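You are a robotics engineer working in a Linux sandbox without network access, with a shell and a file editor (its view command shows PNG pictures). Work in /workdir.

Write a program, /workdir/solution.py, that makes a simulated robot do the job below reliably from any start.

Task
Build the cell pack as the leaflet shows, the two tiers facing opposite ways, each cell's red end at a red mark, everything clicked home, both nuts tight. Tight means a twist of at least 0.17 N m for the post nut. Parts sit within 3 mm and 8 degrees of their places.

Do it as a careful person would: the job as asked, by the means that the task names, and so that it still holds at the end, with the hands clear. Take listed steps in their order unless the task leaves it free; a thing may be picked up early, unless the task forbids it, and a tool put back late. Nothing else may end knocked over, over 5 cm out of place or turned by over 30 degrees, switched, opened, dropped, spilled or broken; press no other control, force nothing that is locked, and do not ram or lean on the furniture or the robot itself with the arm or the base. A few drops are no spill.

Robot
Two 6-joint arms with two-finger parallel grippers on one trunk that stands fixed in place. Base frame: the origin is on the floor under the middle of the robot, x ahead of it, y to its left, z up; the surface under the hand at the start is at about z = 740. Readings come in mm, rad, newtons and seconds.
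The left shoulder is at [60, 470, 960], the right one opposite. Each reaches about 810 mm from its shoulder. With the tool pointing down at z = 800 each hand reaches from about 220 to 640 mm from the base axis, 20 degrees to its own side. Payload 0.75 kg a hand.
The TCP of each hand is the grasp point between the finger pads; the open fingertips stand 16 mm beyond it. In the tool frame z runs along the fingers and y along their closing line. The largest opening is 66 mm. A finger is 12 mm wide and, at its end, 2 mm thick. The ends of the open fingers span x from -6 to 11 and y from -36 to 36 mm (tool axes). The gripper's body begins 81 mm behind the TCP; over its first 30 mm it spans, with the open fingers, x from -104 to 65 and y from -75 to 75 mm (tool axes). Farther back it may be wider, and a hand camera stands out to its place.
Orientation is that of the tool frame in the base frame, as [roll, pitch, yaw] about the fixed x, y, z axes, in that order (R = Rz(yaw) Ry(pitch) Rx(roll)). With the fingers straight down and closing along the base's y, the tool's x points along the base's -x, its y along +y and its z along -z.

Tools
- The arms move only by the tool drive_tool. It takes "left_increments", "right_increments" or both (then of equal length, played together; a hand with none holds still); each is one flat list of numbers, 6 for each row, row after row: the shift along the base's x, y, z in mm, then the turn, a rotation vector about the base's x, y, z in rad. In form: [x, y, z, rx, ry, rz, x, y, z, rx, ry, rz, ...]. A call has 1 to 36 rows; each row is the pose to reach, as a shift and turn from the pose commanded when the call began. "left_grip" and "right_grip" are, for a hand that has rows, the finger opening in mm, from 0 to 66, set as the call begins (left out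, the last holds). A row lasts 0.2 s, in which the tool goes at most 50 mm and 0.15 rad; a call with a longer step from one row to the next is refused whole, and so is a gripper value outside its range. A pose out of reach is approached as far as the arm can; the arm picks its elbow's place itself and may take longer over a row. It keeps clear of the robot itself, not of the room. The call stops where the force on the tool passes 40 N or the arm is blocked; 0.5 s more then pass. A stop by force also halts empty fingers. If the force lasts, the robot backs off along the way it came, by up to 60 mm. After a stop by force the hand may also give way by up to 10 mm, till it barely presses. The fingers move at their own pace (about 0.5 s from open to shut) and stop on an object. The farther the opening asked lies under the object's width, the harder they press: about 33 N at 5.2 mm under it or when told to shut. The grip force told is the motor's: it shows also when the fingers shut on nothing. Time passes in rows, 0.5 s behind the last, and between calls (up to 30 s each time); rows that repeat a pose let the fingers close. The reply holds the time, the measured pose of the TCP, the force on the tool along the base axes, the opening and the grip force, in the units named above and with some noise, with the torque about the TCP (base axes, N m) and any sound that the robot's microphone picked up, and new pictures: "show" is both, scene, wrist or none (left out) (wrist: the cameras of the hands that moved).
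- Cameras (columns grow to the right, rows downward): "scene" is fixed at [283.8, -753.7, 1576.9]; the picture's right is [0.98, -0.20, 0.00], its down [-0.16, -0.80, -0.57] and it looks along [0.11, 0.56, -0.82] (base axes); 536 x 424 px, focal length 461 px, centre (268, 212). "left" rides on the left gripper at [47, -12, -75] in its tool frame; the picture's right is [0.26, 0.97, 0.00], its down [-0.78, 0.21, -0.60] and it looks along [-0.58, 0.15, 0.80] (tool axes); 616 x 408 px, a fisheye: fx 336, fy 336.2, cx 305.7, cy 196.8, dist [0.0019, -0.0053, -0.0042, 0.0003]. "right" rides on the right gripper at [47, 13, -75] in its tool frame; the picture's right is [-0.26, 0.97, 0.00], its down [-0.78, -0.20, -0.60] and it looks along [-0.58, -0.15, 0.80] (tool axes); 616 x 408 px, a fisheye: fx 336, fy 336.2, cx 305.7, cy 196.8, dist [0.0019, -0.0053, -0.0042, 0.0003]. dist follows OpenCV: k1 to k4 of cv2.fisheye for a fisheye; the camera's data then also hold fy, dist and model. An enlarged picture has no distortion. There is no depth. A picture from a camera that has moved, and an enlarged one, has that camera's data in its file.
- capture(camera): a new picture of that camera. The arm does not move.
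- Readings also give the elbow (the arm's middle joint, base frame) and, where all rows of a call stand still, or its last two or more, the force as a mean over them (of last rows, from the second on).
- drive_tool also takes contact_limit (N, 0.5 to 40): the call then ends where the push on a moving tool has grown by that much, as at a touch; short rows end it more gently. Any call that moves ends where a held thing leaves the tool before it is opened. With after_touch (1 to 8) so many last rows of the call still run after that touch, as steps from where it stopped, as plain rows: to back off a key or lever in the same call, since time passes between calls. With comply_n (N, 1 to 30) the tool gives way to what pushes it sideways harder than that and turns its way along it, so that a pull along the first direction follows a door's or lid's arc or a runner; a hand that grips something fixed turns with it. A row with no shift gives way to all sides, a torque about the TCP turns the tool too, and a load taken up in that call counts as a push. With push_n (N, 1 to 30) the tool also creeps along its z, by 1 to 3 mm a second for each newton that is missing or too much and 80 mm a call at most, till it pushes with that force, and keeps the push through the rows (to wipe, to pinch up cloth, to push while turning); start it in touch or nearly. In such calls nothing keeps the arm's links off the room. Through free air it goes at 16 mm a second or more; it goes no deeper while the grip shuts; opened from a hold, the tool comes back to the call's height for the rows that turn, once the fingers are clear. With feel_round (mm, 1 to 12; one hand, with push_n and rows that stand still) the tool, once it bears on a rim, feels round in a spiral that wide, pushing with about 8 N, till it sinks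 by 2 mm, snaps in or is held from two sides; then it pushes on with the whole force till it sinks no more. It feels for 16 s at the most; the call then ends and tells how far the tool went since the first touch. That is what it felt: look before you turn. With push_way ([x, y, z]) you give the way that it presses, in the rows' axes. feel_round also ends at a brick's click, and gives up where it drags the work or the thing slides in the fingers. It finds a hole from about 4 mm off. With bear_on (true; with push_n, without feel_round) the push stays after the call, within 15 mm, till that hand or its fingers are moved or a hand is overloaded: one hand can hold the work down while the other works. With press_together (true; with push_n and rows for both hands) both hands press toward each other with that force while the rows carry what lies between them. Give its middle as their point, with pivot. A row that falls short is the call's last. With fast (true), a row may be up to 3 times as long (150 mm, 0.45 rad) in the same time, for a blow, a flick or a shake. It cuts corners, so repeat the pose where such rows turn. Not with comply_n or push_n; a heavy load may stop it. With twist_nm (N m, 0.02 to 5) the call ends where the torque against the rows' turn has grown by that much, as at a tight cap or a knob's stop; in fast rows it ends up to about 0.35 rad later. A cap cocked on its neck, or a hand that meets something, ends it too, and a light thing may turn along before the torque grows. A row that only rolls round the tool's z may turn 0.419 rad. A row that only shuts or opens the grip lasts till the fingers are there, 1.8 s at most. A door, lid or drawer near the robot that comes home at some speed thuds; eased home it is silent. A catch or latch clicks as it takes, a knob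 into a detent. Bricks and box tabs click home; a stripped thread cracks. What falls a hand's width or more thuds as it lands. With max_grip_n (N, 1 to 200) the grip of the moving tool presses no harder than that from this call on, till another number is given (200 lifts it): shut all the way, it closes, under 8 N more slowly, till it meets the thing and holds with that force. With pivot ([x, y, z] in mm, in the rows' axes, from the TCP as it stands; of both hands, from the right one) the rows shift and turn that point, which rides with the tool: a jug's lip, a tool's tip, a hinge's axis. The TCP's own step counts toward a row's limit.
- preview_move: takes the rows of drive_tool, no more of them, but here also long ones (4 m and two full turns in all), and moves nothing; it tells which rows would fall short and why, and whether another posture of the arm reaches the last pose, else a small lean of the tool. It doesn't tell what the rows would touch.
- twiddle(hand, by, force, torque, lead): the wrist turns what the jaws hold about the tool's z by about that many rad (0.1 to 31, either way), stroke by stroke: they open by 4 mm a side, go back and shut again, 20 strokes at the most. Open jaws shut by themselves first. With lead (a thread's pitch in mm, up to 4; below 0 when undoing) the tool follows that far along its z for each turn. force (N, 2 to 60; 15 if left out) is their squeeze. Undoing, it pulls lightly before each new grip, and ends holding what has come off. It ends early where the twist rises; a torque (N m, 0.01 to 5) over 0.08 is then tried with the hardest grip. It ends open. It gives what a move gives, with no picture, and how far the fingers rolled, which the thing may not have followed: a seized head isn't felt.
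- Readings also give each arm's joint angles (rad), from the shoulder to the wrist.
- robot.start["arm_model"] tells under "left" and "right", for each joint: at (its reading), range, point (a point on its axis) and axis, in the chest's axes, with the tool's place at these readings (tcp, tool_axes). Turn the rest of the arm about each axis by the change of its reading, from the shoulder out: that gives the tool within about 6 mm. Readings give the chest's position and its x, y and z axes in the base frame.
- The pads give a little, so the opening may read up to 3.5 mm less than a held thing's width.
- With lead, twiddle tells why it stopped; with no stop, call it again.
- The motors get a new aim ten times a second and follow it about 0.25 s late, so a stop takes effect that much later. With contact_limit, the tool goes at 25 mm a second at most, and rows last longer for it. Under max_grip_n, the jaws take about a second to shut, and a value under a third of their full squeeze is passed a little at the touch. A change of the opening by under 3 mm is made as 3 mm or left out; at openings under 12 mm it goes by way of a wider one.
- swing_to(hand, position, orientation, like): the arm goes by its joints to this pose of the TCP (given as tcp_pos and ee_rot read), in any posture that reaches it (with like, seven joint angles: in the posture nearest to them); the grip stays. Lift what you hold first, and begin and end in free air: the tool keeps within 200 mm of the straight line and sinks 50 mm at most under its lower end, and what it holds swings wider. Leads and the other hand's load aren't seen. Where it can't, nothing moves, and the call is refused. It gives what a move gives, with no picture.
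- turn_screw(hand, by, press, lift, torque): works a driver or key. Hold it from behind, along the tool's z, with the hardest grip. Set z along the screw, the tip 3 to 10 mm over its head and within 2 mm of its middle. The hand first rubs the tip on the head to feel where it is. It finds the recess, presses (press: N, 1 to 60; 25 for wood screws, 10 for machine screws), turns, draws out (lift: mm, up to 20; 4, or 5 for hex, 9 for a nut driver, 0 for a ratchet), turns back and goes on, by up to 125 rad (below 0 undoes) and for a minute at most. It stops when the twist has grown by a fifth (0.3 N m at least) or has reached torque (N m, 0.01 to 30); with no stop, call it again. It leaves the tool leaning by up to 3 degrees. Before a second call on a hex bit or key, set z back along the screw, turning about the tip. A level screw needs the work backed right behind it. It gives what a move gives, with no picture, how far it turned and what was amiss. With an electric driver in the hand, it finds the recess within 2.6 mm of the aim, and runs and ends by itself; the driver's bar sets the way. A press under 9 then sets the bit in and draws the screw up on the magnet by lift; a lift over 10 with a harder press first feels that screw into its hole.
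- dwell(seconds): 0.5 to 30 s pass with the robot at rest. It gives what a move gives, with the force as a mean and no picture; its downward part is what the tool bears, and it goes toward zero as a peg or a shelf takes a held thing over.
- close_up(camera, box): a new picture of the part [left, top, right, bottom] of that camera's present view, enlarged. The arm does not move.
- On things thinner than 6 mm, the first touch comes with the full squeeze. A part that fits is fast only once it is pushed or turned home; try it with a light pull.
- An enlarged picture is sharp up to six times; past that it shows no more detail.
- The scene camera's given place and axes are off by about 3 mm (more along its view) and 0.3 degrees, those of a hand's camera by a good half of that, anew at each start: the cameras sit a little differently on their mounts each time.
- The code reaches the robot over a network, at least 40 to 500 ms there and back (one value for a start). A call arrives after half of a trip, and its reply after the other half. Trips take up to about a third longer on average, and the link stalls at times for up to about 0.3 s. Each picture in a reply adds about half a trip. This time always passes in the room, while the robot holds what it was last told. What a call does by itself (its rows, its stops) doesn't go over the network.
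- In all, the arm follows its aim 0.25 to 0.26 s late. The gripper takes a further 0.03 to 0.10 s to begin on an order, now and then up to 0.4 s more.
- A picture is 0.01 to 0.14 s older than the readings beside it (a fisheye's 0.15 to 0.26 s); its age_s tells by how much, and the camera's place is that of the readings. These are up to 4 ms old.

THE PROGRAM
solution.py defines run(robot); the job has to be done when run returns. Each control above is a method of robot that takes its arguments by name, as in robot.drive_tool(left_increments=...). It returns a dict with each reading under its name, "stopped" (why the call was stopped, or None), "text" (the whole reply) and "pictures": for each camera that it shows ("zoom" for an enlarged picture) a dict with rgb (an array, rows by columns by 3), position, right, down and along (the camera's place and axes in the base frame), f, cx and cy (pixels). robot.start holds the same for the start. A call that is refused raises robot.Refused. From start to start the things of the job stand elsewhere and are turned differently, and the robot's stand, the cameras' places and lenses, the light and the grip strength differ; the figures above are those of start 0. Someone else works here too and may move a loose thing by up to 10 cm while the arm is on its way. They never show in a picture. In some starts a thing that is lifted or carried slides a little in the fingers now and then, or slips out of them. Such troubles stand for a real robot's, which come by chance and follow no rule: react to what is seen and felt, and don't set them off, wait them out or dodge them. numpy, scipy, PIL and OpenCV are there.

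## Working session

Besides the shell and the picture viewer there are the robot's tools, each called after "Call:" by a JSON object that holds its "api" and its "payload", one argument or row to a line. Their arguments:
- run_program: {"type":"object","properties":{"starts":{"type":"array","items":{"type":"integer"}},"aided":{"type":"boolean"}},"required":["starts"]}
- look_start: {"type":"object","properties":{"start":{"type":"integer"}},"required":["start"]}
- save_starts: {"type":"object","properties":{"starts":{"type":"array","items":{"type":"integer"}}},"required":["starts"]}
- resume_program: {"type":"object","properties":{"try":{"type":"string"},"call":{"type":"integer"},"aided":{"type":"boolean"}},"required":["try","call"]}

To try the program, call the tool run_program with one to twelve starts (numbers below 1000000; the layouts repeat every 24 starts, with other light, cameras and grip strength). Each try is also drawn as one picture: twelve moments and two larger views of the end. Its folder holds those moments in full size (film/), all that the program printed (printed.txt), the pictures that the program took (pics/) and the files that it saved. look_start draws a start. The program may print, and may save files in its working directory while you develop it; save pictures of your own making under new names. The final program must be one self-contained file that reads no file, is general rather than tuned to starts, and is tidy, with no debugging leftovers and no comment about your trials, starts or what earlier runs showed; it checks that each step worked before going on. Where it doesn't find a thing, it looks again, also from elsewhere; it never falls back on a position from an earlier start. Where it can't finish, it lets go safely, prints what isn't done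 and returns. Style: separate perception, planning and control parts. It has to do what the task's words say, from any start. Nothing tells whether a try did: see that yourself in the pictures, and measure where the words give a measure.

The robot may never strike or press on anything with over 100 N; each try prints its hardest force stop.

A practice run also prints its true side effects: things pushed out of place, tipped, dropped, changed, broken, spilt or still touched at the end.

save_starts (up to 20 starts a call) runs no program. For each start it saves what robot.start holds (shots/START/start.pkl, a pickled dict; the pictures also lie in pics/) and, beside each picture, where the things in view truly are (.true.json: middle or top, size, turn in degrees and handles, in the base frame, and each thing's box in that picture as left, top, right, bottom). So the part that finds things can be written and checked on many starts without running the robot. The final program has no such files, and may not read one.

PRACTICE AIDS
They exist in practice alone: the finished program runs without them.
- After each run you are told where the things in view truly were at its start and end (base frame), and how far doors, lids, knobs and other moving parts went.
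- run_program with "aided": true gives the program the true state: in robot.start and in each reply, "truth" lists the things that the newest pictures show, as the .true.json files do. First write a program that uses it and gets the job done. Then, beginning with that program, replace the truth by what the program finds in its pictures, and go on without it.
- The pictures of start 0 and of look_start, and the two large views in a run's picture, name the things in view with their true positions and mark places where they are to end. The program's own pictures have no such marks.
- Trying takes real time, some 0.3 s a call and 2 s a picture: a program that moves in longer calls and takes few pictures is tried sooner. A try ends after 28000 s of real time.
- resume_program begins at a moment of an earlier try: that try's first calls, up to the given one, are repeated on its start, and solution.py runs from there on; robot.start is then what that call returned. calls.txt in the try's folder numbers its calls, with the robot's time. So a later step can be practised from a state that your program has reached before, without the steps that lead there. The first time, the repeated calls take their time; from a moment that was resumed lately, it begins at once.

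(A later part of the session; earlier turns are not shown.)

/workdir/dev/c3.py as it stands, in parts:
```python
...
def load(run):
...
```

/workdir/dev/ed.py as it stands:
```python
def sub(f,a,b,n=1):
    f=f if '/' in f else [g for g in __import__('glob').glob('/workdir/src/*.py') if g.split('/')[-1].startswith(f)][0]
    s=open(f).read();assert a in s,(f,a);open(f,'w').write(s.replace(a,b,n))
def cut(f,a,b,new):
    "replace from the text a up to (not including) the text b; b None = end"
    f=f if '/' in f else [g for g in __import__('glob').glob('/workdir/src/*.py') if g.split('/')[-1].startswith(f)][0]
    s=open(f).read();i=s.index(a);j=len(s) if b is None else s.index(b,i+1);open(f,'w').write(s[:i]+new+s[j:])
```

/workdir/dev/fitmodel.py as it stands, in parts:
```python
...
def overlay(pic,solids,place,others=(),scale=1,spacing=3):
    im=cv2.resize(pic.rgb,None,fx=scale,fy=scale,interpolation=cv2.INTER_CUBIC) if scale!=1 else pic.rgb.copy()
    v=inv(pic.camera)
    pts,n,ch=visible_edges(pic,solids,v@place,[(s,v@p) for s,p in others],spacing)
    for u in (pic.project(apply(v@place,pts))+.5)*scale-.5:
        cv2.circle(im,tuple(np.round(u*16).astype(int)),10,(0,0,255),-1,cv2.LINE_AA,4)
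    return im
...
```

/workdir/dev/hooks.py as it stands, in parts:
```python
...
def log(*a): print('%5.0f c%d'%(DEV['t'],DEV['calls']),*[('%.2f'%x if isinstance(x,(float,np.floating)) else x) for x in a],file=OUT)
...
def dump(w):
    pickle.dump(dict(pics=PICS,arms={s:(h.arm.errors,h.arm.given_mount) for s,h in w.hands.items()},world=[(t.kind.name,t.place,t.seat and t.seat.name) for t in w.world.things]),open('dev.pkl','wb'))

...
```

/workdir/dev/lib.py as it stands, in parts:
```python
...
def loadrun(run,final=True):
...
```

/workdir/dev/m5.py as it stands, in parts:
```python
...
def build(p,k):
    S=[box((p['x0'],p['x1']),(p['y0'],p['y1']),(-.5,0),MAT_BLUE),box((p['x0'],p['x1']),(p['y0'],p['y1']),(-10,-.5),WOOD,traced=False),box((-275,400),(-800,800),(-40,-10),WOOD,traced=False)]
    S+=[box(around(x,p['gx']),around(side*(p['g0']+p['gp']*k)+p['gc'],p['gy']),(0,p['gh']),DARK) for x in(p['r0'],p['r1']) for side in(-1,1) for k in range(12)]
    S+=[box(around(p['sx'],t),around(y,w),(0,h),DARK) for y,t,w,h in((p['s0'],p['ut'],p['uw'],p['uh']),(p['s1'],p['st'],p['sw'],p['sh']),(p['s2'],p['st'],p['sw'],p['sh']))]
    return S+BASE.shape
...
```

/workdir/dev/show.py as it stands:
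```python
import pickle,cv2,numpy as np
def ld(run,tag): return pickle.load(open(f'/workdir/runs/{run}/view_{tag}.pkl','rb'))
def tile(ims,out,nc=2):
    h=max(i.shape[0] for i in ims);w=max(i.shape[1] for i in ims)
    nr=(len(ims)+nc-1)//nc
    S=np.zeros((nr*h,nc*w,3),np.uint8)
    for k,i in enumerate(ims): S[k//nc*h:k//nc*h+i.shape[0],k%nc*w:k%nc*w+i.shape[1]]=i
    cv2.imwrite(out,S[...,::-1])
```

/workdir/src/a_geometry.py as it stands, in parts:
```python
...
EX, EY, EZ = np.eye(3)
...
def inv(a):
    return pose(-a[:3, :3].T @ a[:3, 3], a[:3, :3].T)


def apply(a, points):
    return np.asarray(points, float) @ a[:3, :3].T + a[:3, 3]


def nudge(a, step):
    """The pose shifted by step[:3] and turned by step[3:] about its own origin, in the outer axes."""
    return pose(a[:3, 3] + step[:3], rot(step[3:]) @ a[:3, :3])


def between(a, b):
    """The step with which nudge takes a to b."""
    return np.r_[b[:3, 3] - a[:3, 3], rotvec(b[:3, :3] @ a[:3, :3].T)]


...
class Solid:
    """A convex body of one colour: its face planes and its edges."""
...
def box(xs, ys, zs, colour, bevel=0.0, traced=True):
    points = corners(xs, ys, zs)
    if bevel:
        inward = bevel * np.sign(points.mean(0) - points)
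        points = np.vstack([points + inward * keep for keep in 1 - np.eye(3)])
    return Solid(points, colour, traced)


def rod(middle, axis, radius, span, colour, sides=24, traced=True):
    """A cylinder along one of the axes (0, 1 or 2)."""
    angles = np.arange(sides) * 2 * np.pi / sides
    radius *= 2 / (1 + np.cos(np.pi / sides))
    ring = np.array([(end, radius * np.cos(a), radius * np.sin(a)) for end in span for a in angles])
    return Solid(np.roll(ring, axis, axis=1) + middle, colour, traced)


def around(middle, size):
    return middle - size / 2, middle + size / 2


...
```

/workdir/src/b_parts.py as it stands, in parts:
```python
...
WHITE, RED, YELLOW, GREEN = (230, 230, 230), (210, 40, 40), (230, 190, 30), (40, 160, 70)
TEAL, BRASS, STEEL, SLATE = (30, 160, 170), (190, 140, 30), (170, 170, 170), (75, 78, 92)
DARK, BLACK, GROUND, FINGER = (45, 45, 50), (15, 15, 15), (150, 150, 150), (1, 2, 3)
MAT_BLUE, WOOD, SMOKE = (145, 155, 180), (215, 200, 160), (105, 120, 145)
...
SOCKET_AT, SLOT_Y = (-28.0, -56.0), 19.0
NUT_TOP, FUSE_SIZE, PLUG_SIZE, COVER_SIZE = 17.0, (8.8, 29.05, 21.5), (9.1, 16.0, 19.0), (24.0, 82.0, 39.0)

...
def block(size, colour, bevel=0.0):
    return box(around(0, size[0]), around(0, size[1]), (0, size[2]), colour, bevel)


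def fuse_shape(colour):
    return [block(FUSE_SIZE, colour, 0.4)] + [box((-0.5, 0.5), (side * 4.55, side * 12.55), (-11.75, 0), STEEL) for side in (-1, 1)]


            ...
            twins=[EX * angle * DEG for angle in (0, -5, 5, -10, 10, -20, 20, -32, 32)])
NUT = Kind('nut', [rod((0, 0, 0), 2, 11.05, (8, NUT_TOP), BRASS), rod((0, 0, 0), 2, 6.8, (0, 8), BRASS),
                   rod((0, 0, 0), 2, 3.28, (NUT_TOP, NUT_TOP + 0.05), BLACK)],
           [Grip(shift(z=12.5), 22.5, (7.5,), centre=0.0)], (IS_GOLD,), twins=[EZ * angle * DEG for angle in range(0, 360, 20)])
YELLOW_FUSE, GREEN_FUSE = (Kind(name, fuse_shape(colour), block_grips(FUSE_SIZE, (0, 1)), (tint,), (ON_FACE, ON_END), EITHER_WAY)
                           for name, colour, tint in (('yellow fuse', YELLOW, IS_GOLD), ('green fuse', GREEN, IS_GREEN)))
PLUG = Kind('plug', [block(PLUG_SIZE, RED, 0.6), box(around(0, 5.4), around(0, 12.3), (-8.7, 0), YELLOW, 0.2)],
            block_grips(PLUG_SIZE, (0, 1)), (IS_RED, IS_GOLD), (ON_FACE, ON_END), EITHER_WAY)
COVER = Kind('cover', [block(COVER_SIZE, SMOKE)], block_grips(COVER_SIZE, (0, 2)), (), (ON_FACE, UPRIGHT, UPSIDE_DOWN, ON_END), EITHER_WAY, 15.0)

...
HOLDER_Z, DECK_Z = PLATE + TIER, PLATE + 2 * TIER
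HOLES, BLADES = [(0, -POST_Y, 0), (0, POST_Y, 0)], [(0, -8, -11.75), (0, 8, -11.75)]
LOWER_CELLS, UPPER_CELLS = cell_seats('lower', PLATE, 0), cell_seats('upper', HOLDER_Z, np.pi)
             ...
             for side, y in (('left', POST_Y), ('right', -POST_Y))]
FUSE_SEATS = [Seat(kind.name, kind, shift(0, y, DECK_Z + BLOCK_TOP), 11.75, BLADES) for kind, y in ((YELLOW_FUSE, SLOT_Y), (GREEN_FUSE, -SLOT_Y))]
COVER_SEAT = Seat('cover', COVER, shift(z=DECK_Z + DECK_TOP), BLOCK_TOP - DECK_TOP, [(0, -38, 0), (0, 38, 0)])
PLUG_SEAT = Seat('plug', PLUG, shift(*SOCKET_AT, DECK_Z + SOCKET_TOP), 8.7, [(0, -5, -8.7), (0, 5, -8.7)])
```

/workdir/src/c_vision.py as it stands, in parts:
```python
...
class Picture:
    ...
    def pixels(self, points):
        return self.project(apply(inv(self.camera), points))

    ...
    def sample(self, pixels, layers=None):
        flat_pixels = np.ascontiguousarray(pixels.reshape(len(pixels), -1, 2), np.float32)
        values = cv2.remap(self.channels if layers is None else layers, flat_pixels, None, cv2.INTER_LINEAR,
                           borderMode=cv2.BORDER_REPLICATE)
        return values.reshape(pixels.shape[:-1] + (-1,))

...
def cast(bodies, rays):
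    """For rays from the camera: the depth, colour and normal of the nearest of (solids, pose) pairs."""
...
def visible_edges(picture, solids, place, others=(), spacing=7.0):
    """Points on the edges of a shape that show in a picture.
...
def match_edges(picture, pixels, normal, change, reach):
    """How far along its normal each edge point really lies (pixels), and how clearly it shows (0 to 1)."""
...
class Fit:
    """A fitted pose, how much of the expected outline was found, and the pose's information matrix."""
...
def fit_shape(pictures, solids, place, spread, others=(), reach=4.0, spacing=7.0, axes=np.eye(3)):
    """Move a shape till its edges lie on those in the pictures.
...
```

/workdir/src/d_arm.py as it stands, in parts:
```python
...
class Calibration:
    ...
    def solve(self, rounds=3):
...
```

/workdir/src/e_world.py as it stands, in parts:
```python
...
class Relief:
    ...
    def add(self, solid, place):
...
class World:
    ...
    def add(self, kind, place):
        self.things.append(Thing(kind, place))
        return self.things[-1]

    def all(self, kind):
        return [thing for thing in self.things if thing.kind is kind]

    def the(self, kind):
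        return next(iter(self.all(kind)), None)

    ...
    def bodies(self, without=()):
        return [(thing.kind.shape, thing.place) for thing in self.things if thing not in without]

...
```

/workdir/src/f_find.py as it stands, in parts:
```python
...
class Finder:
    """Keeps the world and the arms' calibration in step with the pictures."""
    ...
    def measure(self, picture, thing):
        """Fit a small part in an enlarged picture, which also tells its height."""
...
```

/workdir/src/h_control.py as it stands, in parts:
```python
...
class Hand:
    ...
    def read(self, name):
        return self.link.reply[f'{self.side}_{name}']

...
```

View /workdir/v/a.png

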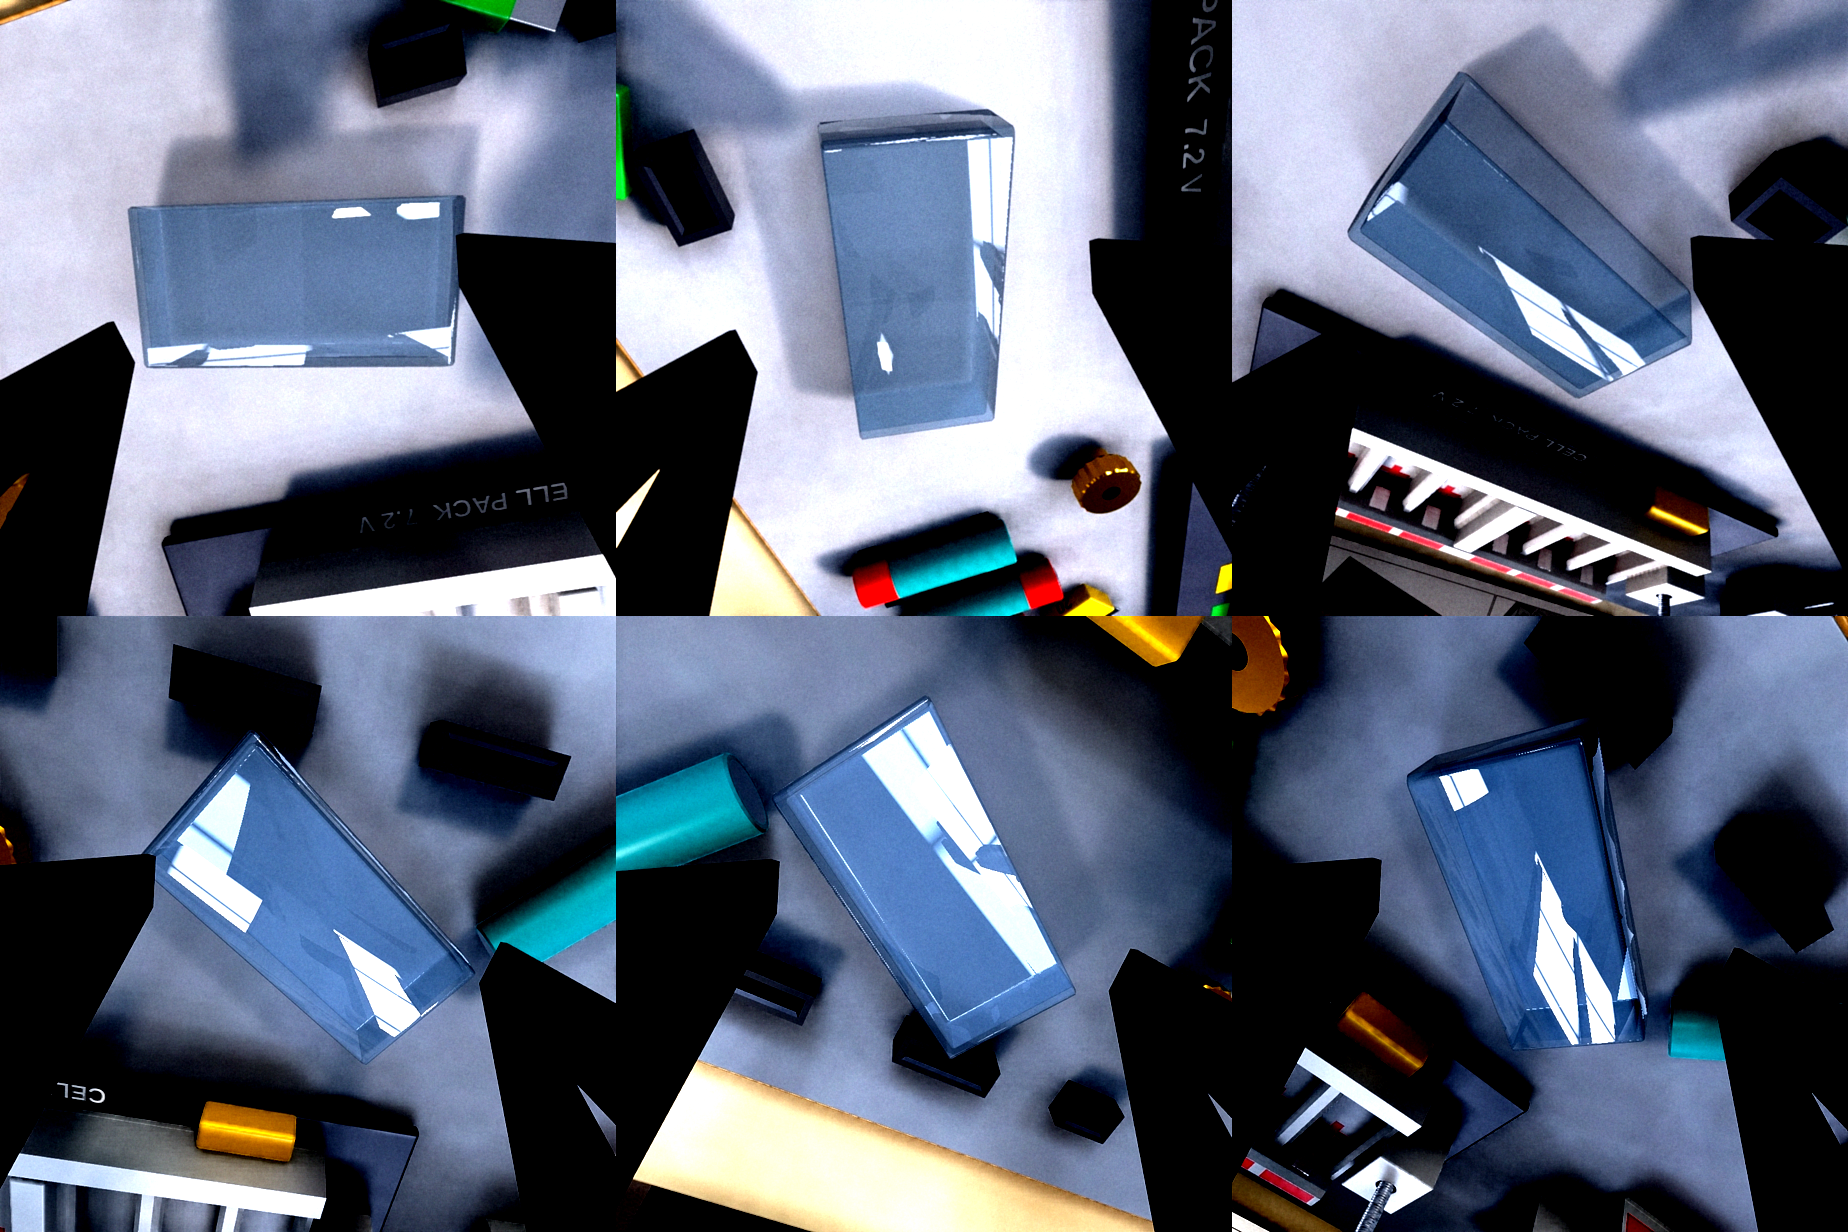

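```bash
cd /workdir; cat > dev/u2.py <<'E'
exec(open('/workdir/dev/lib.py').read())
def cov(par,k=None):
    w,l,h,b=par['w']/2,par['l']/2,par['h'],0.586*par['r']
    pts=[(sx*(w-dx),sy*(l-dy),z) for sx in(-1,1) for sy in(-1,1) for dx,dy,z in((0,b,0),(b,0,0),(0,b,h-b),(b,0,h-b),(b,b,h))]
    return [Solid(pts,SMOKE)]
par=dict(w=22,l=82,h=39,r=2)
R=[]
for r in ('019_start5','019_start2','019_start13','019_start9'):
    A,pics,W=loadrun(r)
    P=[p for p in pics if getattr(p,'of',None)=='cover'];t=W.the(COVER)
    R.append((P,t.place,W))
    print(r,t.place[:3].round(2).tolist())
for w in (20,21,22,23):
  for h in (37,38,39,40,41,42):
    out=[]
    for P,pl,W in R:
        f=Fit(pl)
        for reach in (5,2): f=fit_shape(P,cov(dict(par,w=w,h=h)),f.place,[5,5,5,.02,.02,.1],[],reach,5)
        out.append('%.2f z%.1f'%(f.share,apply(f.place,cov(dict(par,w=w,h=h))[0].points)[:,2].min()))
    print(w,h,out)
E
python3 dev/u2.py
```

```text
019_start5 [[1.0, 0.0, 0.0, 420.06], [0.0, 1.0, 0.0, -55.32], [0.0, 0.0, 1.0, 750.0]]
019_start2 [[1.0, 0.0, 0.0, 417.21], [0.0, 1.0, 0.0, -104.86], [0.0, 0.0, 1.0, 750.0]]
019_start13 [[-0.0, -0.21, -0.98, 468.24], [0.0, -0.98, 0.21, -171.24], [-1.0, 0.0, 0.0, 762.0]]
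019_start9 [[-0.0, -0.53, -0.85, 420.69], [0.0, -0.85, 0.53, 12.12], [-1.0, 0.0, 0.0, 762.0]]
20 37 ['0.73 z751.1', '0.64 z751.6', '0.53 z749.1', '0.46 z751.5']
20 38 ['0.70 z750.1', '0.63 z750.5', '0.54 z749.1', '0.50 z749.0']
20 39 ['0.71 z749.3', '0.57 z749.0', '0.61 z748.0', '0.57 z748.7']
20 40 ['0.69 z748.4', '0.60 z748.7', '0.70 z748.2', '0.64 z748.3']
20 41 ['0.75 z748.1', '0.58 z747.3', '0.58 z748.7', '0.42 z748.5']
20 42 ['0.71 z746.4', '0.36 z751.4', '0.49 z749.0', '0.41 z748.4']
21 37 ['0.77 z750.8', '0.60 z749.6', '0.54 z748.3', '0.49 z749.8']
21 38 ['0.75 z749.2', '0.67 z748.7', '0.56 z746.5', '0.50 z748.0']
21 39 ['0.75 z748.7', '0.64 z747.5', '0.59 z746.6', '0.59 z747.8']
21 40 ['0.73 z747.2', '0.66 z746.6', '0.72 z748.3', '0.63 z747.3']
21 41 ['0.77 z746.2', '0.70 z745.6', '0.55 z747.4', '0.42 z747.5']
21 42 ['0.72 z745.1', '0.29 z751.0', '0.51 z748.2', '0.41 z747.6']
22 37 ['0.61 z750.9', '0.56 z748.9', '0.55 z747.4', '0.48 z748.8']
22 38 ['0.62 z749.1', '0.53 z748.1', '0.57 z747.3', '0.50 z747.0']
22 39 ['0.61 z748.5', '0.51 z747.0', '0.57 z745.6', '0.60 z746.8']
22 40 ['0.60 z747.1', '0.58 z745.8', '0.74 z747.6', '0.61 z746.5']
22 41 ['0.59 z745.8', '0.56 z745.2', '0.52 z747.0', '0.42 z746.5']
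22 42 ['0.54 z744.9', '0.36 z750.9', '0.51 z747.3', '0.42 z746.5']
23 37 ['0.58 z749.7', '0.44 z749.1', '0.53 z746.5', '0.43 z748.0']
23 38 ['0.50 z747.5', '0.40 z747.9', '0.60 z746.5', '0.49 z745.9']
23 39 ['0.48 z746.4', '0.45 z749.0', '0.63 z746.5', '0.56 z745.7']
23 40 ['0.38 z745.7', '0.44 z747.8', '0.65 z746.5', '0.57 z745.5']
23 41 ['0.35 z746.0', '0.30 z751.5', '0.50 z746.3', '0.42 z745.5']
23 42 ['0.36 z744.7', '0.36 z750.7', '0.49 z746.4', '0.41 z745.5']
```

```bash
cd /workdir; cat > dev/dims.py <<'E'
def dimfit(build,par,free,R,iters=7,reach0=3.0,zsig=0.3):
    "R: list of [pictures, place, others]; shared pose for each + small offsets per view"
    par=dict(par);off={id(p):np.zeros(6) for P,_,_ in R for p in P};z0=[None]*len(R);nv=len(off)
    for it in range(iters):
        M=build(par);E=np.concatenate([s.edges[:,:2] for s in M]);dd=[]
        for f in free:
            q=dict(par);q[f]+=0.01;d=[]
            for s,s2 in zip(M,build(q)):
                e=s.edges[:,:2].reshape(-1,3);j=np.linalg.norm(e[:,None]-s2.points[None],axis=2).argmin(1);d.append(((s2.points[j]-e)/0.01).reshape(-1,2,3))
            dd.append(np.concatenate(d))
        dd=np.array(dd);F=len(free);N=F+6*len(R)+6*nv;H=np.zeros((N,N));g=np.zeros(N);st=[];vi=0
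        for i,(P,place,others) in enumerate(R):
            for pic in P:
                pl=nudge(place,off[id(pic)]);v=inv(pic.camera)
                pts,n,ch=visible_edges(pic,M,v@pl,[(s,v@p) for s,p in others]+pic.screens,5)
                a0=F+6*len(R)+6*vi;vi+=1;pr=1/np.array([.7,.7,.7,.004,.004,.004])**2*6
                H[a0+np.arange(6),a0+np.arange(6)]+=pr;g[a0:a0+6]-=pr*off[id(pic)]
                if not len(pts): st.append(0);continue
                Wd=apply(pl,pts);px=pic.pixels(Wd);sc=pic.focal[0]/np.median(np.linalg.norm(apply(v,Wd),axis=1));lim=max(2.5,reach0*sc*0.65**it)
                o,cl,tint=match_edges(pic,px,n,ch,lim)
                rate=np.stack([((pic.pixels(Wd+0.01*e)-px)*n).sum(1) for e in np.eye(3)],1)/0.01
                a=E[:,0];b=E[:,1]-a;t=np.clip(((pts[:,None]-a)*b).sum(2)/(b*b).sum(1),0,1)
                j=np.linalg.norm(a+t[...,None]*b-pts[:,None],axis=2).argmin(1);t=t[np.arange(len(j)),j]
                dp=(dd[:,j,0]*(1-t)[:,None]+dd[:,j,1]*t[:,None])@pl[:3,:3].T
                J=np.zeros((len(pts),N));J[:,:F]=(dp*rate).sum(2).T
                J[:,F+6*i:F+6*i+6]=J[:,a0:a0+6]=np.hstack([rate,np.cross(Wd-pl[:3,3],rate)])
                w=cl/(1+(o/max(1,lim/2))**2)**2;H+=J.T@(J*w[:,None]);g+=J.T@(w*o);st.append(np.mean((abs(o)<1.5)&(cl>0)))
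        H[np.arange(F+6*len(R)),np.arange(F+6*len(R))]+=np.r_[np.ones(F),np.tile([.1,.1,.1,1e3,1e3,1e3],len(R))]
        x=np.linalg.solve(H,g)
        for f,d in zip(free,x): par[f]+=d
        vi=0
        for i,r in enumerate(R):
            r[1]=nudge(r[1],x[F+6*i:F+6*i+6])
            for pic in r[0]: off[id(pic)]+=x[F+6*len(R)+6*vi:][:6];vi+=1
    sd=np.sqrt(6*np.diag(np.linalg.inv(H)));print('inl',np.array(st));print({f:(round(float(par[f]),2),round(float(s),2)) for f,s in zip(free,sd)})
    print('lowest',[round(min(apply(r[1],s.points)[:,2].min() for s in build(par)),1) for r in R])
    return par,off
E
cat > dev/u2.py <<'E'
exec(open('/workdir/dev/lib.py').read());exec(open('/workdir/dev/dims.py').read())
def cov(par,k=None):
    w,l,h,b=par['w']/2,par['l']/2,par['h'],0.586*par['r']
    pts=[(sx*(w-dx),sy*(l-dy),z) for sx in(-1,1) for sy in(-1,1) for dx,dy,z in((0,b,0),(b,0,0),(0,b,h-b),(b,0,h-b),(b,b,h))]
    return [Solid(pts,SMOKE)]
par=dict(w=20.6,l=81,h=39.5,r=2)
R=[]
for r in ('019_start5','019_start2','019_start13','019_start9'):
    A,pics,W=loadrun(r)
    P=[p for p in pics if getattr(p,'of',None)=='cover'];t=W.the(COVER);f=Fit(t.place)
    for reach in (5,2): f=fit_shape(P,cov(par),f.place,[5,5,5,.02,.02,.1],[],reach,5)
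    R.append([P,f.place,[]])
par,off=dimfit(cov,par,['w','l','h','r'],R)
ims=[overlay(r[0][k],cov(par),nudge(r[1],off[id(r[0][k])]),spacing=9) for r,k in ((R[0],1),(R[0],4),(R[1],4),(R[2],1),(R[2],4),(R[3],3))]
tile(ims,'v/a.png',3)
pickle.dump([r[1] for r in R],open('dev/cov.pkl','wb'))
E
python3 dev/u2.py
```

```text
inl [0.92 0.99 0.99 0.9  0.86 0.67 0.88 0.88 0.93 0.84 0.88 0.89 0.79 0.94 0.99 0.7  0.91 0.46 0.8  0.8 ]
{'w': (20.03, 0.12), 'l': (80.31, 0.23), 'h': (40.35, 0.13), 'r': (1.74, 0.3)}
lowest [np.float64(748.8), np.float64(748.5), np.float64(748.6), np.float64(747.3)]
```

View /workdir/v/a.png

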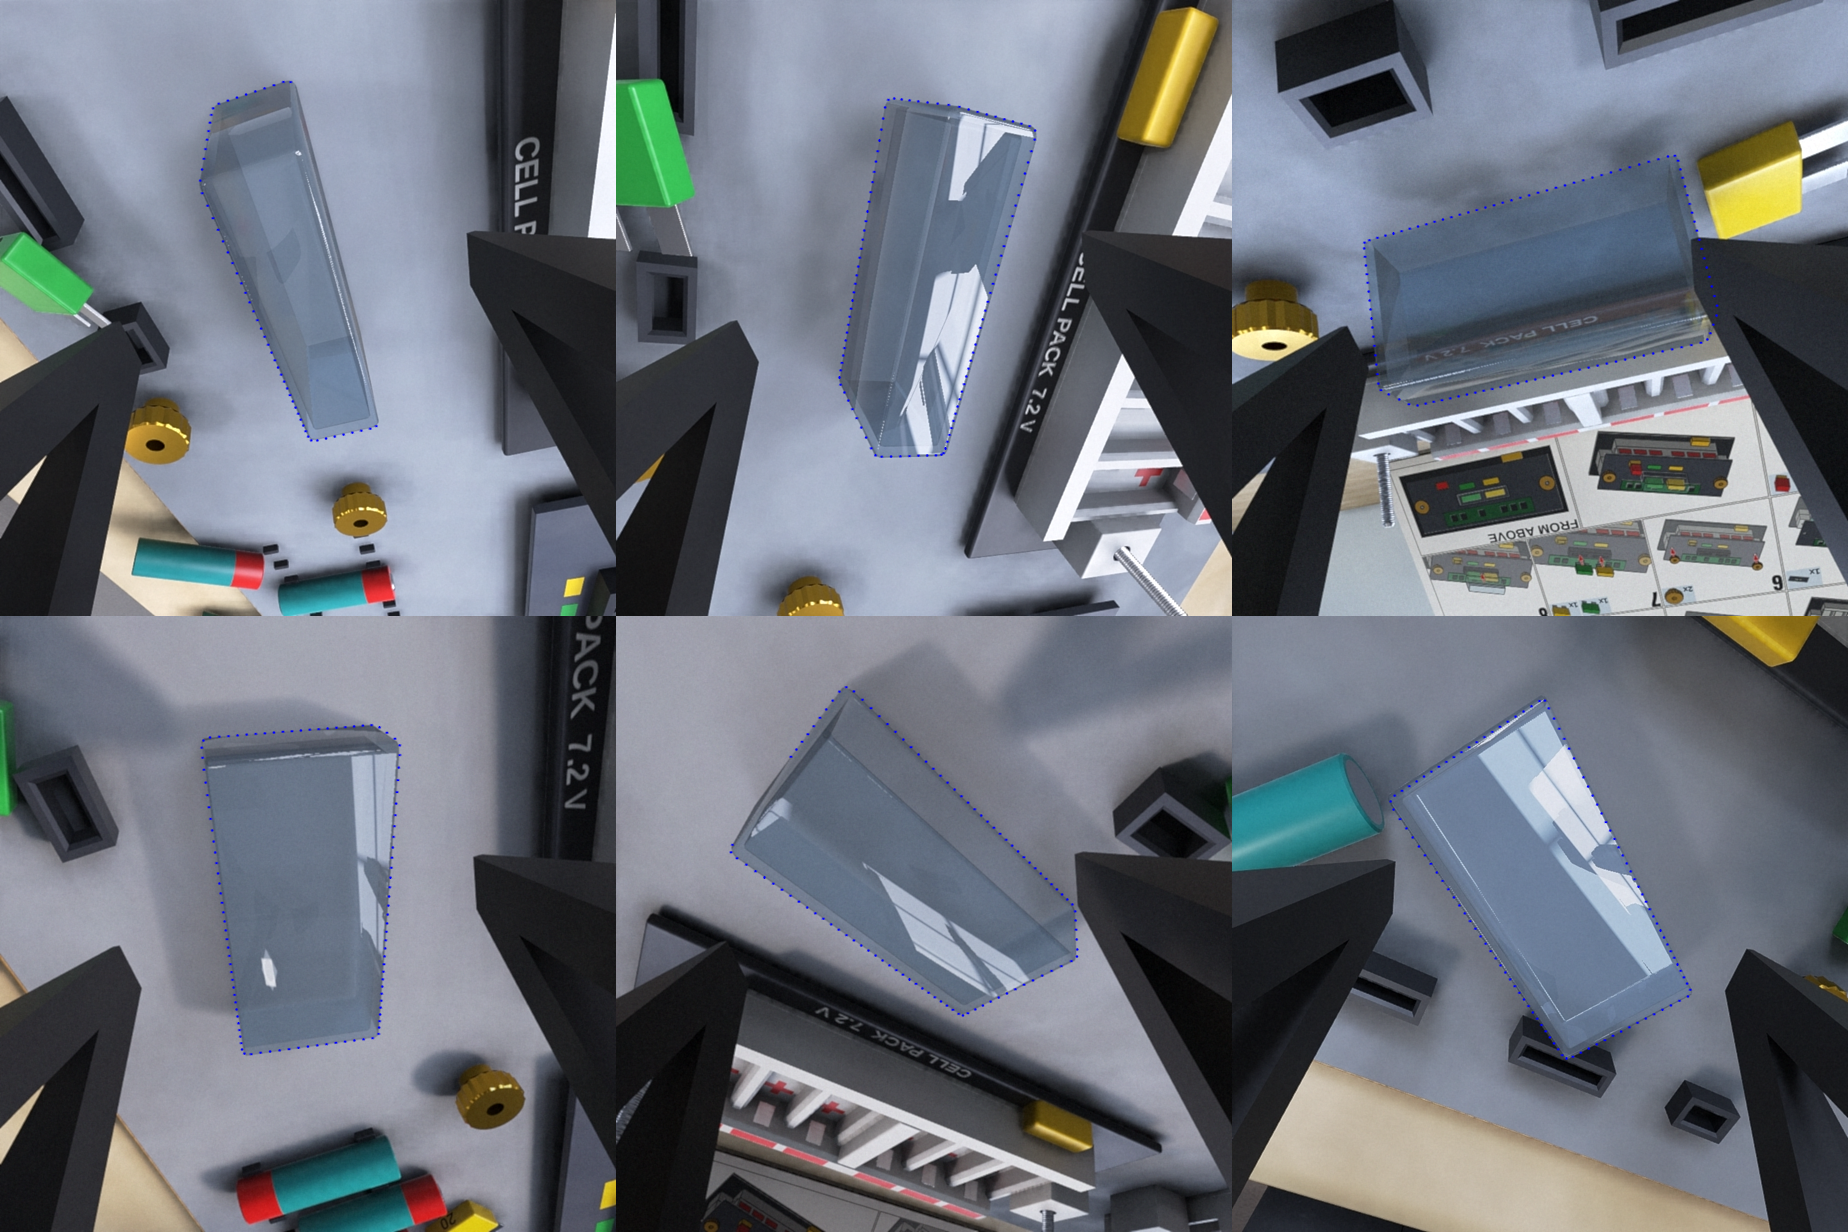

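```bash
cd /workdir; cat > dev/u3.py <<'E'
exec(open('/workdir/dev/lib.py').read());exec(open('/workdir/dev/dims.py').read())
B={'plug':(lambda p:[block((p['a'],p['b'],p['c']),RED,p['bev']),box(around(0,p['d']),around(0,p['e']),(-p['f'],0),YELLOW,0.2)],dict(a=9.4,b=16.5,c=19.7,d=5.6,e=12.7,f=9,bev=.6),PLUG),
 'green fuse':(lambda p:[block((p['a'],p['b'],p['c']),GREEN,p['bev'])]+[box((-.5,.5),(s*p['d'],s*p['e']),(-p['f'],0),STEEL) for s in(-1,1)],dict(a=8.8,b=29.05,c=21.5,d=4.55,e=12.55,f=11.75,bev=.4),GREEN_FUSE),
 'nut':(lambda p:[rod((0,0,0),2,p['a'],(p['c'],p['d']),BRASS),rod((0,0,0),2,p['b'],(0,p['c']),BRASS),rod((0,0,0),2,p['e'],(p['d'],p['d']+.05),BLACK)],dict(a=11.05,b=6.8,c=8,d=17,e=3.28),NUT)}
RUNS=[loadrun(r) for r in ('019_start5','019_start2','019_start13','019_start9')];ims=[]
for name,(build,par,kind) in B.items():
    R=[]
    for A,pics,W in RUNS:
        P=[p for p in pics if getattr(p,'of',None)==name];t=W.the(kind)
        if not P: continue
        f=Fit(t.place)
        for reach in (6,4,2): f=fit_shape(P,build(par),f.place,[5,5,8,.1,.1,.1],[],reach,5)
        print(name,round(f.share,2),between(t.place,f.place))
        if f.share>.45:R.append([P,f.place,[]])
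    par,off=dimfit(build,par,list(par),R)
    for r in (R+R)[:4]: ims.append(cv2.resize(overlay(r[0][1],build(par),nudge(r[1],off[id(r[0][1])]),spacing=9),(450,450),interpolation=cv2.INTER_AREA))
tile(ims,'v/a.png',4)
E
python3 dev/u3.py
```

```text
plug 0.48 [ 0.81 -0.66 -0.98 -0.05  0.04  0.01]
plug 0.63 [ 0.2   0.39 -0.41  0.04 -0.06  0.  ]
plug 0.47 [-1.49 -1.14  0.43 -0.11 -0.08  0.01]
plug 0.8 [ 0.76  0.25 -1.06 -0.08 -0.   -0.01]
inl [0.84 0.99 0.99 0.99 0.99 0.99 0.94 1.   0.99 0.98 0.77 0.94 0.97 0.76 0.89 0.99 0.84 1.   0.99 0.99]
{'a': (9.92, 0.1), 'b': (16.72, 0.05), 'c': (19.69, 0.06), 'd': (5.47, 0.09), 'e': (12.8, 0.05), 'f': (8.99, 0.04), 'bev': (0.93, 0.04)}
lowest [np.float64(749.1), np.float64(749.2), np.float64(749.9), np.float64(748.5)]
green fuse 0.45 [-2.47  0.7   7.23  0.21 -0.62  0.08]
green fuse 0.59 [-0.11  0.61 -0.74 -0.    0.02 -0.01]
green fuse 0.57 [-0.79  0.13 -1.4  -0.02  0.02 -0.01]
green fuse 0.1 [-5.54 -3.72  7.62  0.18  0.15  0.35]
inl [0.46 0.43 0.6  0.56 0.46 0.9  0.87 0.82 0.85 0.91 0.99 0.8  1.   0.89 0.98]
{'a': (8.96, 0.13), 'b': (28.73, 0.08), 'c': (21.2, 0.07), 'd': (4.49, 0.03), 'e': (12.45, 0.04), 'f': (11.45, 0.06), 'bev': (0.54, 0.07)}
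lowest [np.float64(748.8), np.float64(748.9), np.float64(748.1)]
nut 0.49 [ 0.66  0.09 -0.48  0.   -0.02  0.11]
nut 0.47 [-0.8  -2.97 -0.4  -0.03 -0.    0.1 ]
nut 0.44 [ 0.59 -3.03 -0.73 -0.05 -0.    0.12]
nut 0.38 [ 0.19  0.99 -2.38 -0.01 -0.01 -0.03]
inl [0.69 0.78 0.83 0.71 0.8  0.51 0.78 0.74 0.68 0.71]
{'a': (11.21, 0.04), 'b': (6.84, 0.25), 'c': (8.0, 0.4), 'd': (17.06, 0.4), 'e': (3.32, 0.02)}
lowest [np.float64(749.5), np.float64(739.4)]
```

View /workdir/v/a.png

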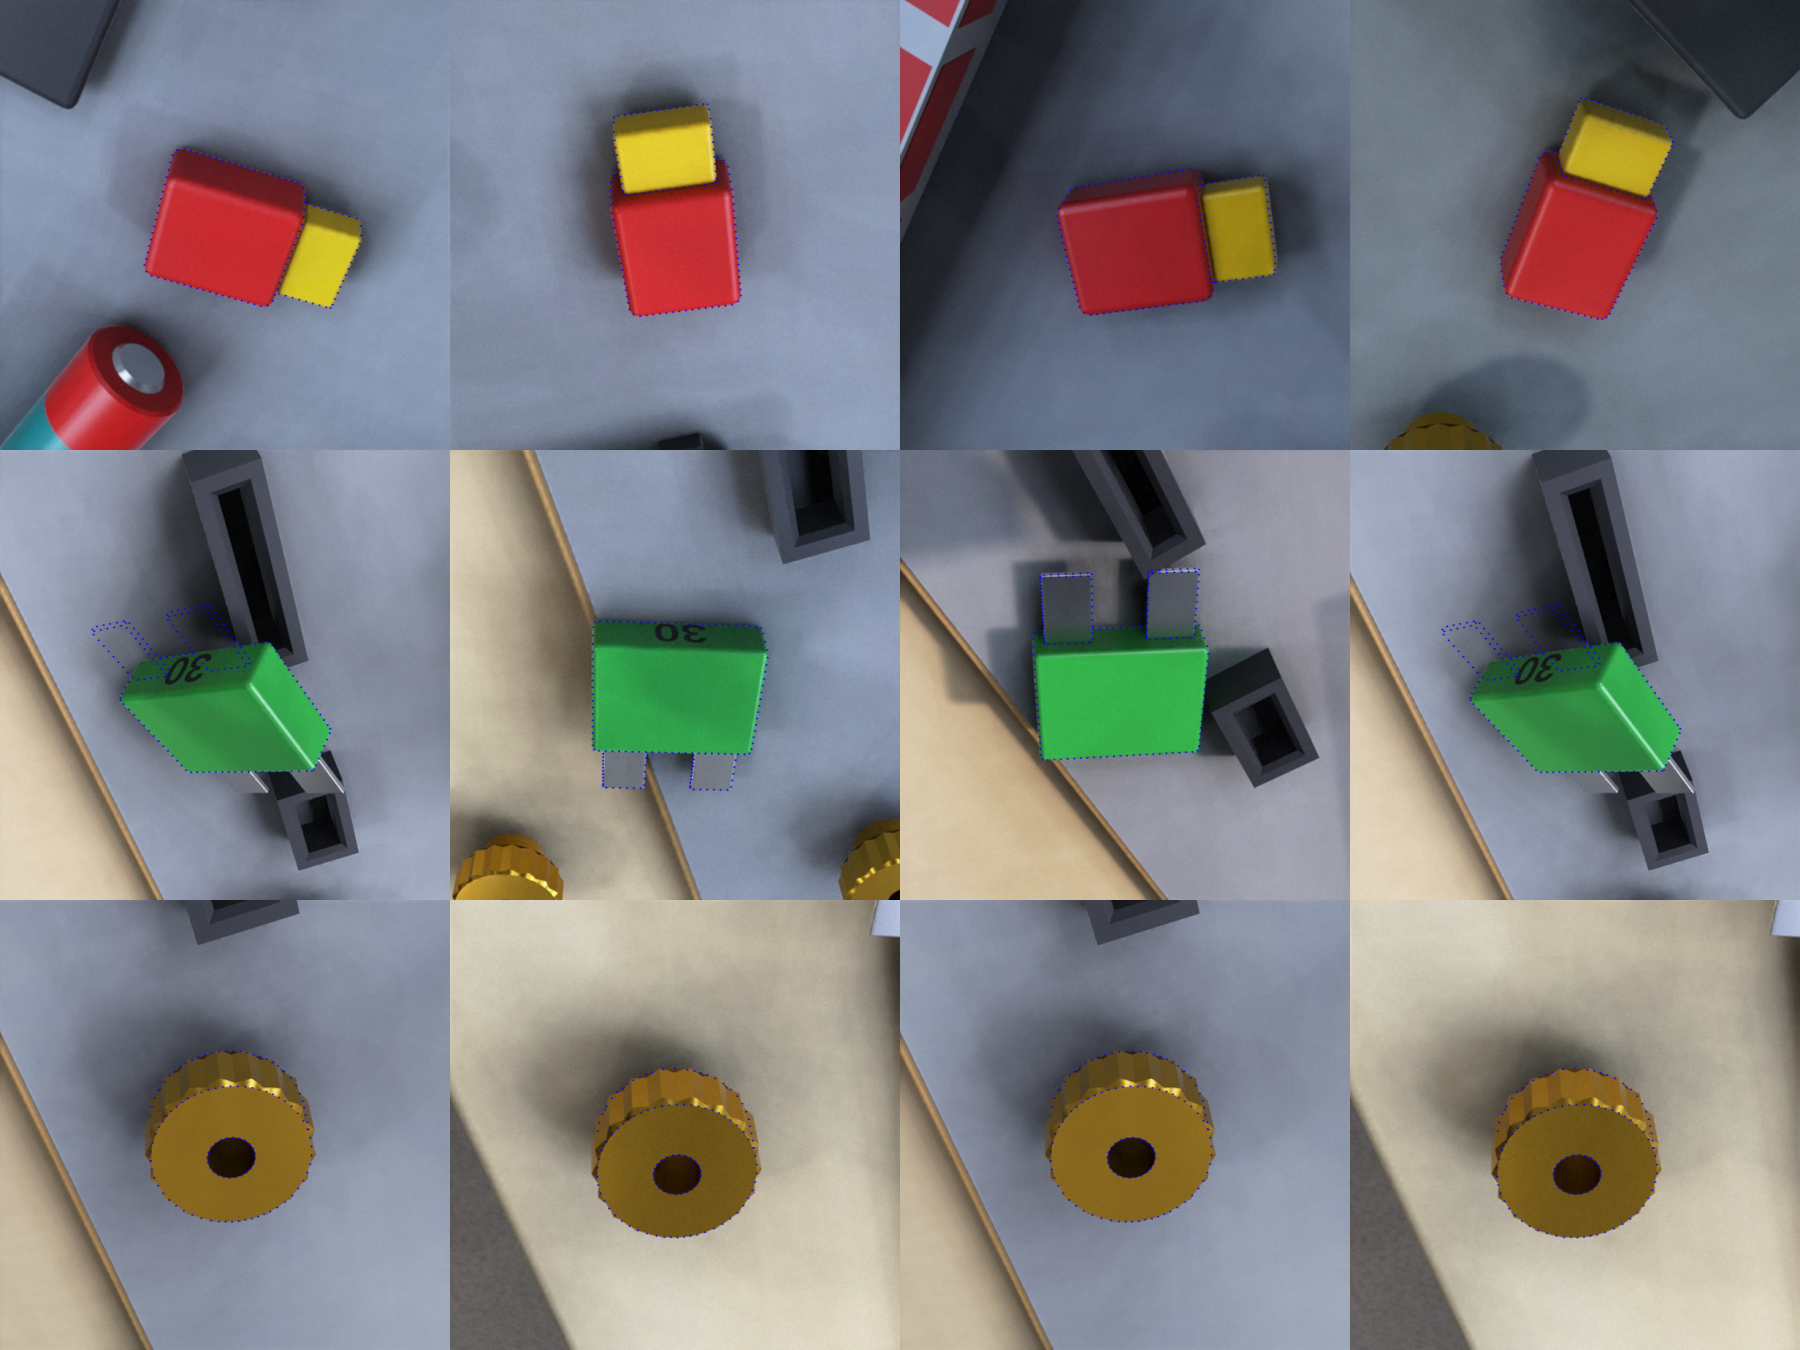

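```bash
cd /workdir; cat > /tmp/e.py <<'E'
exec(open('/workdir/dev/ed.py').read())
sub('b',"17.0, (8.8, 29.05, 21.5), (9.1, 16.0, 19.0), (24.0, 82.0, 39.0)","17.0, (8.9, 28.8, 21.3), (9.8, 16.6, 19.6), (20.0, 80.0, 40.2)")
sub('b',"[block(FUSE_SIZE, colour, 0.4)] + [box((-0.5, 0.5), (side * 4.55, side * 12.55), (-11.75, 0), STEEL) for side in (-1, 1)]",
"""[block(FUSE_SIZE, colour, 0.5)] + [box((-0.5, 0.5), (side * 4.5, side * 12.5), (-BLADE, 0), STEEL) for side in (-1, 1)]


def cover_shape():
    points = block(np.add(COVER_SIZE, (0, 0, 1)), SMOKE, 1.0).points - EZ
    return [Solid(points[points[:, 2] > -0.5], SMOKE)]""")
sub('b',"NUT_TOP, FUSE_SIZE, PLUG_SIZE, COVER_SIZE = 17.0, ","NUT_TOP, BLADE, NOSE = 17.0, 11.5, 9.0\nFUSE_SIZE, PLUG_SIZE, COVER_SIZE = ")
sub('b',"[block(PLUG_SIZE, RED, 0.6), box(around(0, 5.4), around(0, 12.3), (-8.7, 0), YELLOW, 0.2)]","[block(PLUG_SIZE, RED, 0.9), box(around(0, 5.5), around(0, 12.7), (-NOSE, 0), YELLOW, 0.2)]")
sub('b',"[block(COVER_SIZE, SMOKE)]","cover_shape()")
sub('b',"2, 11.05,","2, 11.15,")
sub('b',"[(0, -8, -11.75), (0, 8, -11.75)]","[(0, -8, -BLADE), (0, 8, -BLADE)]")
sub('b',"BLOCK_TOP), 11.75, BLADES)","BLOCK_TOP), BLADE, BLADES)")
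sub('b',"8.7, [(0, -5, -8.7), (0, 5, -8.7)]","NOSE, [(0, -5, -NOSE), (0, 5, -NOSE)]")
E
python3 /tmp/e.py
cat > dev/u4.py <<'E'
exec(open('/workdir/dev/lib.py').read())
PL=pickle.load(open('dev/cov.pkl','rb'))
for r,pl in zip(('019_start5','019_start2','019_start13','019_start9'),PL):
    A,pics,W=loadrun(r);t=W.the(COVER);t.place=pl;F=Finder(W,list(A.values()));print(r)
    for p in [p for p in pics if getattr(p,'of',None)=='cover']:
        fit=F.measure(p,t);place=fit.place
        px=np.stack(np.meshgrid(np.arange(0,p.width,4),np.arange(0,p.height,4)),-1).reshape(-1,2)
        rays=p.rays(px);v=inv(p.camera)
        back=cast(p.screens+[(s,v@a) for s,a in W.bodies([t])],rays)[1]
        w,l,h=COVER_SIZE
        def through(s): return np.isfinite(cast([([s],v@place)],rays)[0])
        core=through(box(around(0,w-5),around(0,l-8),(2,h-2),SMOKE))|through(box(around(0,w-5),around(0,l-8),(-.1,0),SMOKE))
        a,b=(through(box(around(0,w-5),around(0,l-8),(z,z+.1),SMOKE)) for z in(0,h))
        a2,b2=(through(box(around(0,w),around(0,l),(z,z+.1),SMOKE)) for z in(0,h))
        rgb=p.sample(px.astype(float),cv2.blur(p.rgb.astype(np.float32),(5,5)))+1
        tint=np.log(rgb[:,2]/rgb[:,0]);li=np.log(rgb[:,0]);mat=(back==MAT_BLUE).all(1)
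        out=''
        for m in (~through(COVER.shape[0]),a&~b2,b&~a2,core&~a2&~b2):
            m=m&mat
            if m.sum()>15:
                d=m&(li<=np.quantile(li[m],.6));out+=' | %4d %.2f %.2f'%(m.sum(),np.median(tint[d]),np.median(li[d]))
            else: out+=' |               '
        print('%.2f'%fit.share,between(pl,place)[:3],out)
E
python3 dev/u4.py
```

```text
019_start5
0.90 [ 0.59  1.22 -0.89]  | 13178 0.17 4.78 |   56 0.27 4.49 |  334 0.34 4.54 |               
0.99 [ 0.65  0.76 -0.02]  | 12941 0.17 4.96 |  198 0.29 4.60 |  565 0.24 4.70 |               
0.90 [-0.62 -0.73  0.52]  | 13060 0.17 4.80 |  114 0.22 4.47 |  534 0.35 4.59 |               
0.88 [-0.46 -0.67  1.23]  | 12125 0.17 4.86 |  236 0.29 4.56 |  632 0.35 4.61 |   19 0.33 4.40
0.95 [-0.37  0.44  1.47]  | 11225 0.17 4.88 |  792 0.29 4.55 | 1180 0.33 4.62 |   61 0.32 4.40
019_start2
0.87 [ 0.03 -2.4   3.01]  | 12825 0.21 4.81 |                |  213 0.33 4.48 |               
0.98 [ 0.09 -0.05 -0.45]  | 13051 0.22 4.78 |  190 0.27 4.44 |  514 0.34 4.40 |               
0.98 [-0.52 -0.71  0.8 ]  | 13749 0.22 4.75 |  202 0.31 4.44 |  342 0.33 4.46 |               
0.88 [-0.33 -0.79  0.95]  | 12430 0.21 4.78 |  197 0.30 4.45 |  422 0.37 4.42 |               
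0.90 [-0.55  0.44  0.22]  | 6953 0.22 4.80 |  571 0.37 4.44 |                | 1320 0.44 4.32
019_start13
0.82 [-0.04 -0.53 -3.1 ]  | 12867 0.11 4.71 |  243 0.22 4.60 |                | 2437 0.25 4.61
0.85 [-0.03 -0.09 -0.93]  | 13363 0.10 4.85 |  287 0.21 4.64 |                | 2392 0.26 4.61
0.93 [ 0.37  0.76 -1.19]  | 13893 0.08 4.98 |  149 0.21 4.60 |  171 0.26 4.52 | 2513 0.26 4.62
0.89 [-0.24 -0.03  1.34]  | 12710 0.08 4.92 |  158 0.14 4.73 |  333 0.22 4.61 | 2478 0.26 4.60
0.98 [-0.87 -0.01  0.93]  | 10668 0.10 4.79 |  581 0.31 4.59 |  632 0.18 4.61 | 1651 0.27 4.55
019_start9
0.79 [ 0.72 -0.5  -0.72]  | 11759 0.13 4.58 |  283 0.31 4.70 |   58 0.23 4.61 | 2333 0.35 4.65
0.75 [ 0.07  1.96 -1.95]  | 13534 0.15 4.67 |  131 0.29 4.82 |  322 0.32 4.75 | 2274 0.35 4.85
0.74 [0.03 0.56 0.44]  | 13149 0.15 4.67 |  375 0.32 4.79 |  198 0.20 4.60 | 2278 0.35 4.81
0.71 [-0.35 -0.21  1.03]  | 11618 0.17 4.61 |   55 0.31 4.75 |  242 0.28 4.55 | 2484 0.35 4.69
0.80 [-0.46  0.25  1.15]  | 12186 0.14 4.64 |  415 0.31 4.74 |  203 0.21 4.60 | 2187 0.35 4.69
```

```bash
cd /workdir; python3 - <<'E'
s=open('dev/u4.py').read()
s=s.replace("d=m&(li<=np.quantile(li[m],.6));out+=' | %4d %.2f %.2f'%(m.sum(),np.median(tint[d]),np.median(li[d]))","out+=' | %5d '%m.sum()+' '.join('%.2f'%q for q in np.quantile(tint[m],[.5,.75,.9]))").replace("' |               '","' |                     '")
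open('dev/u4.py','w').write(s)
E
python3 dev/u4.py | cut -c1-4,26-
```

```text
019_
0.90 | 13178 0.17 0.18 0.18 |    56 0.26 0.27 0.28 |   334 0.34 0.36 0.37 |                     
0.99 | 12941 0.17 0.18 0.18 |   198 0.28 0.29 0.30 |   565 0.27 0.35 0.36 |                     
0.90 | 13060 0.17 0.18 0.19 |   114 0.23 0.26 0.27 |   534 0.30 0.36 0.37 |                     
0.88 | 12125 0.17 0.18 0.18 |   236 0.26 0.29 0.30 |   632 0.31 0.35 0.37 |    19 0.33 0.34 0.34
0.95 | 11225 0.17 0.17 0.18 |   792 0.28 0.30 0.31 |  1180 0.30 0.33 0.34 |    61 0.31 0.33 0.35
019_
0.87 | 12825 0.21 0.22 0.24 |                      |   213 0.33 0.34 0.35 |                     
0.98 | 13051 0.22 0.23 0.25 |   190 0.24 0.29 0.32 |   514 0.34 0.39 0.43 |                     
0.98 | 13749 0.22 0.23 0.24 |   202 0.29 0.32 0.34 |   342 0.30 0.35 0.38 |                     
0.88 | 12430 0.21 0.23 0.24 |   197 0.28 0.31 0.32 |   422 0.32 0.38 0.39 |                     
0.90 |  6953 0.23 0.24 0.25 |   571 0.37 0.37 0.38 |                      |  1320 0.46 0.47 0.48
019_
0.82 | 12867 0.07 0.15 0.20 |   243 0.19 0.23 0.25 |                      |  2437 0.25 0.26 0.26
0.85 | 13363 0.08 0.11 0.19 |   287 0.19 0.22 0.25 |                      |  2392 0.26 0.27 0.28
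0.93 | 13893 0.08 0.09 0.19 |   149 0.18 0.21 0.22 |   171 0.25 0.27 0.27 |  2513 0.26 0.27 0.29
0.89 | 12710 0.08 0.09 0.16 |   158 0.14 0.16 0.17 |   333 0.22 0.23 0.24 |  2478 0.25 0.26 0.27
0.98 | 10668 0.09 0.12 0.19 |   581 0.30 0.31 0.31 |   632 0.18 0.19 0.19 |  1651 0.27 0.28 0.29
019_
0.79 | 11759 0.15 0.16 0.20 |   283 0.31 0.31 0.32 |    58 0.22 0.23 0.24 |  2333 0.35 0.35 0.36
0.75 | 13534 0.16 0.17 0.19 |   131 0.28 0.30 0.31 |   322 0.35 0.37 0.38 |  2274 0.35 0.35 0.36
0.7413149 0.15 0.17 0.21 |   375 0.32 0.32 0.33 |   198 0.21 0.24 0.26 |  2278 0.30 0.35 0.36
0.71 | 11618 0.16 0.17 0.21 |    55 0.27 0.31 0.32 |   242 0.29 0.31 0.33 |  2484 0.34 0.35 0.36
0.80 | 12186 0.15 0.16 0.18 |   415 0.30 0.31 0.32 |   203 0.23 0.25 0.28 |  2187 0.34 0.35 0.36
```

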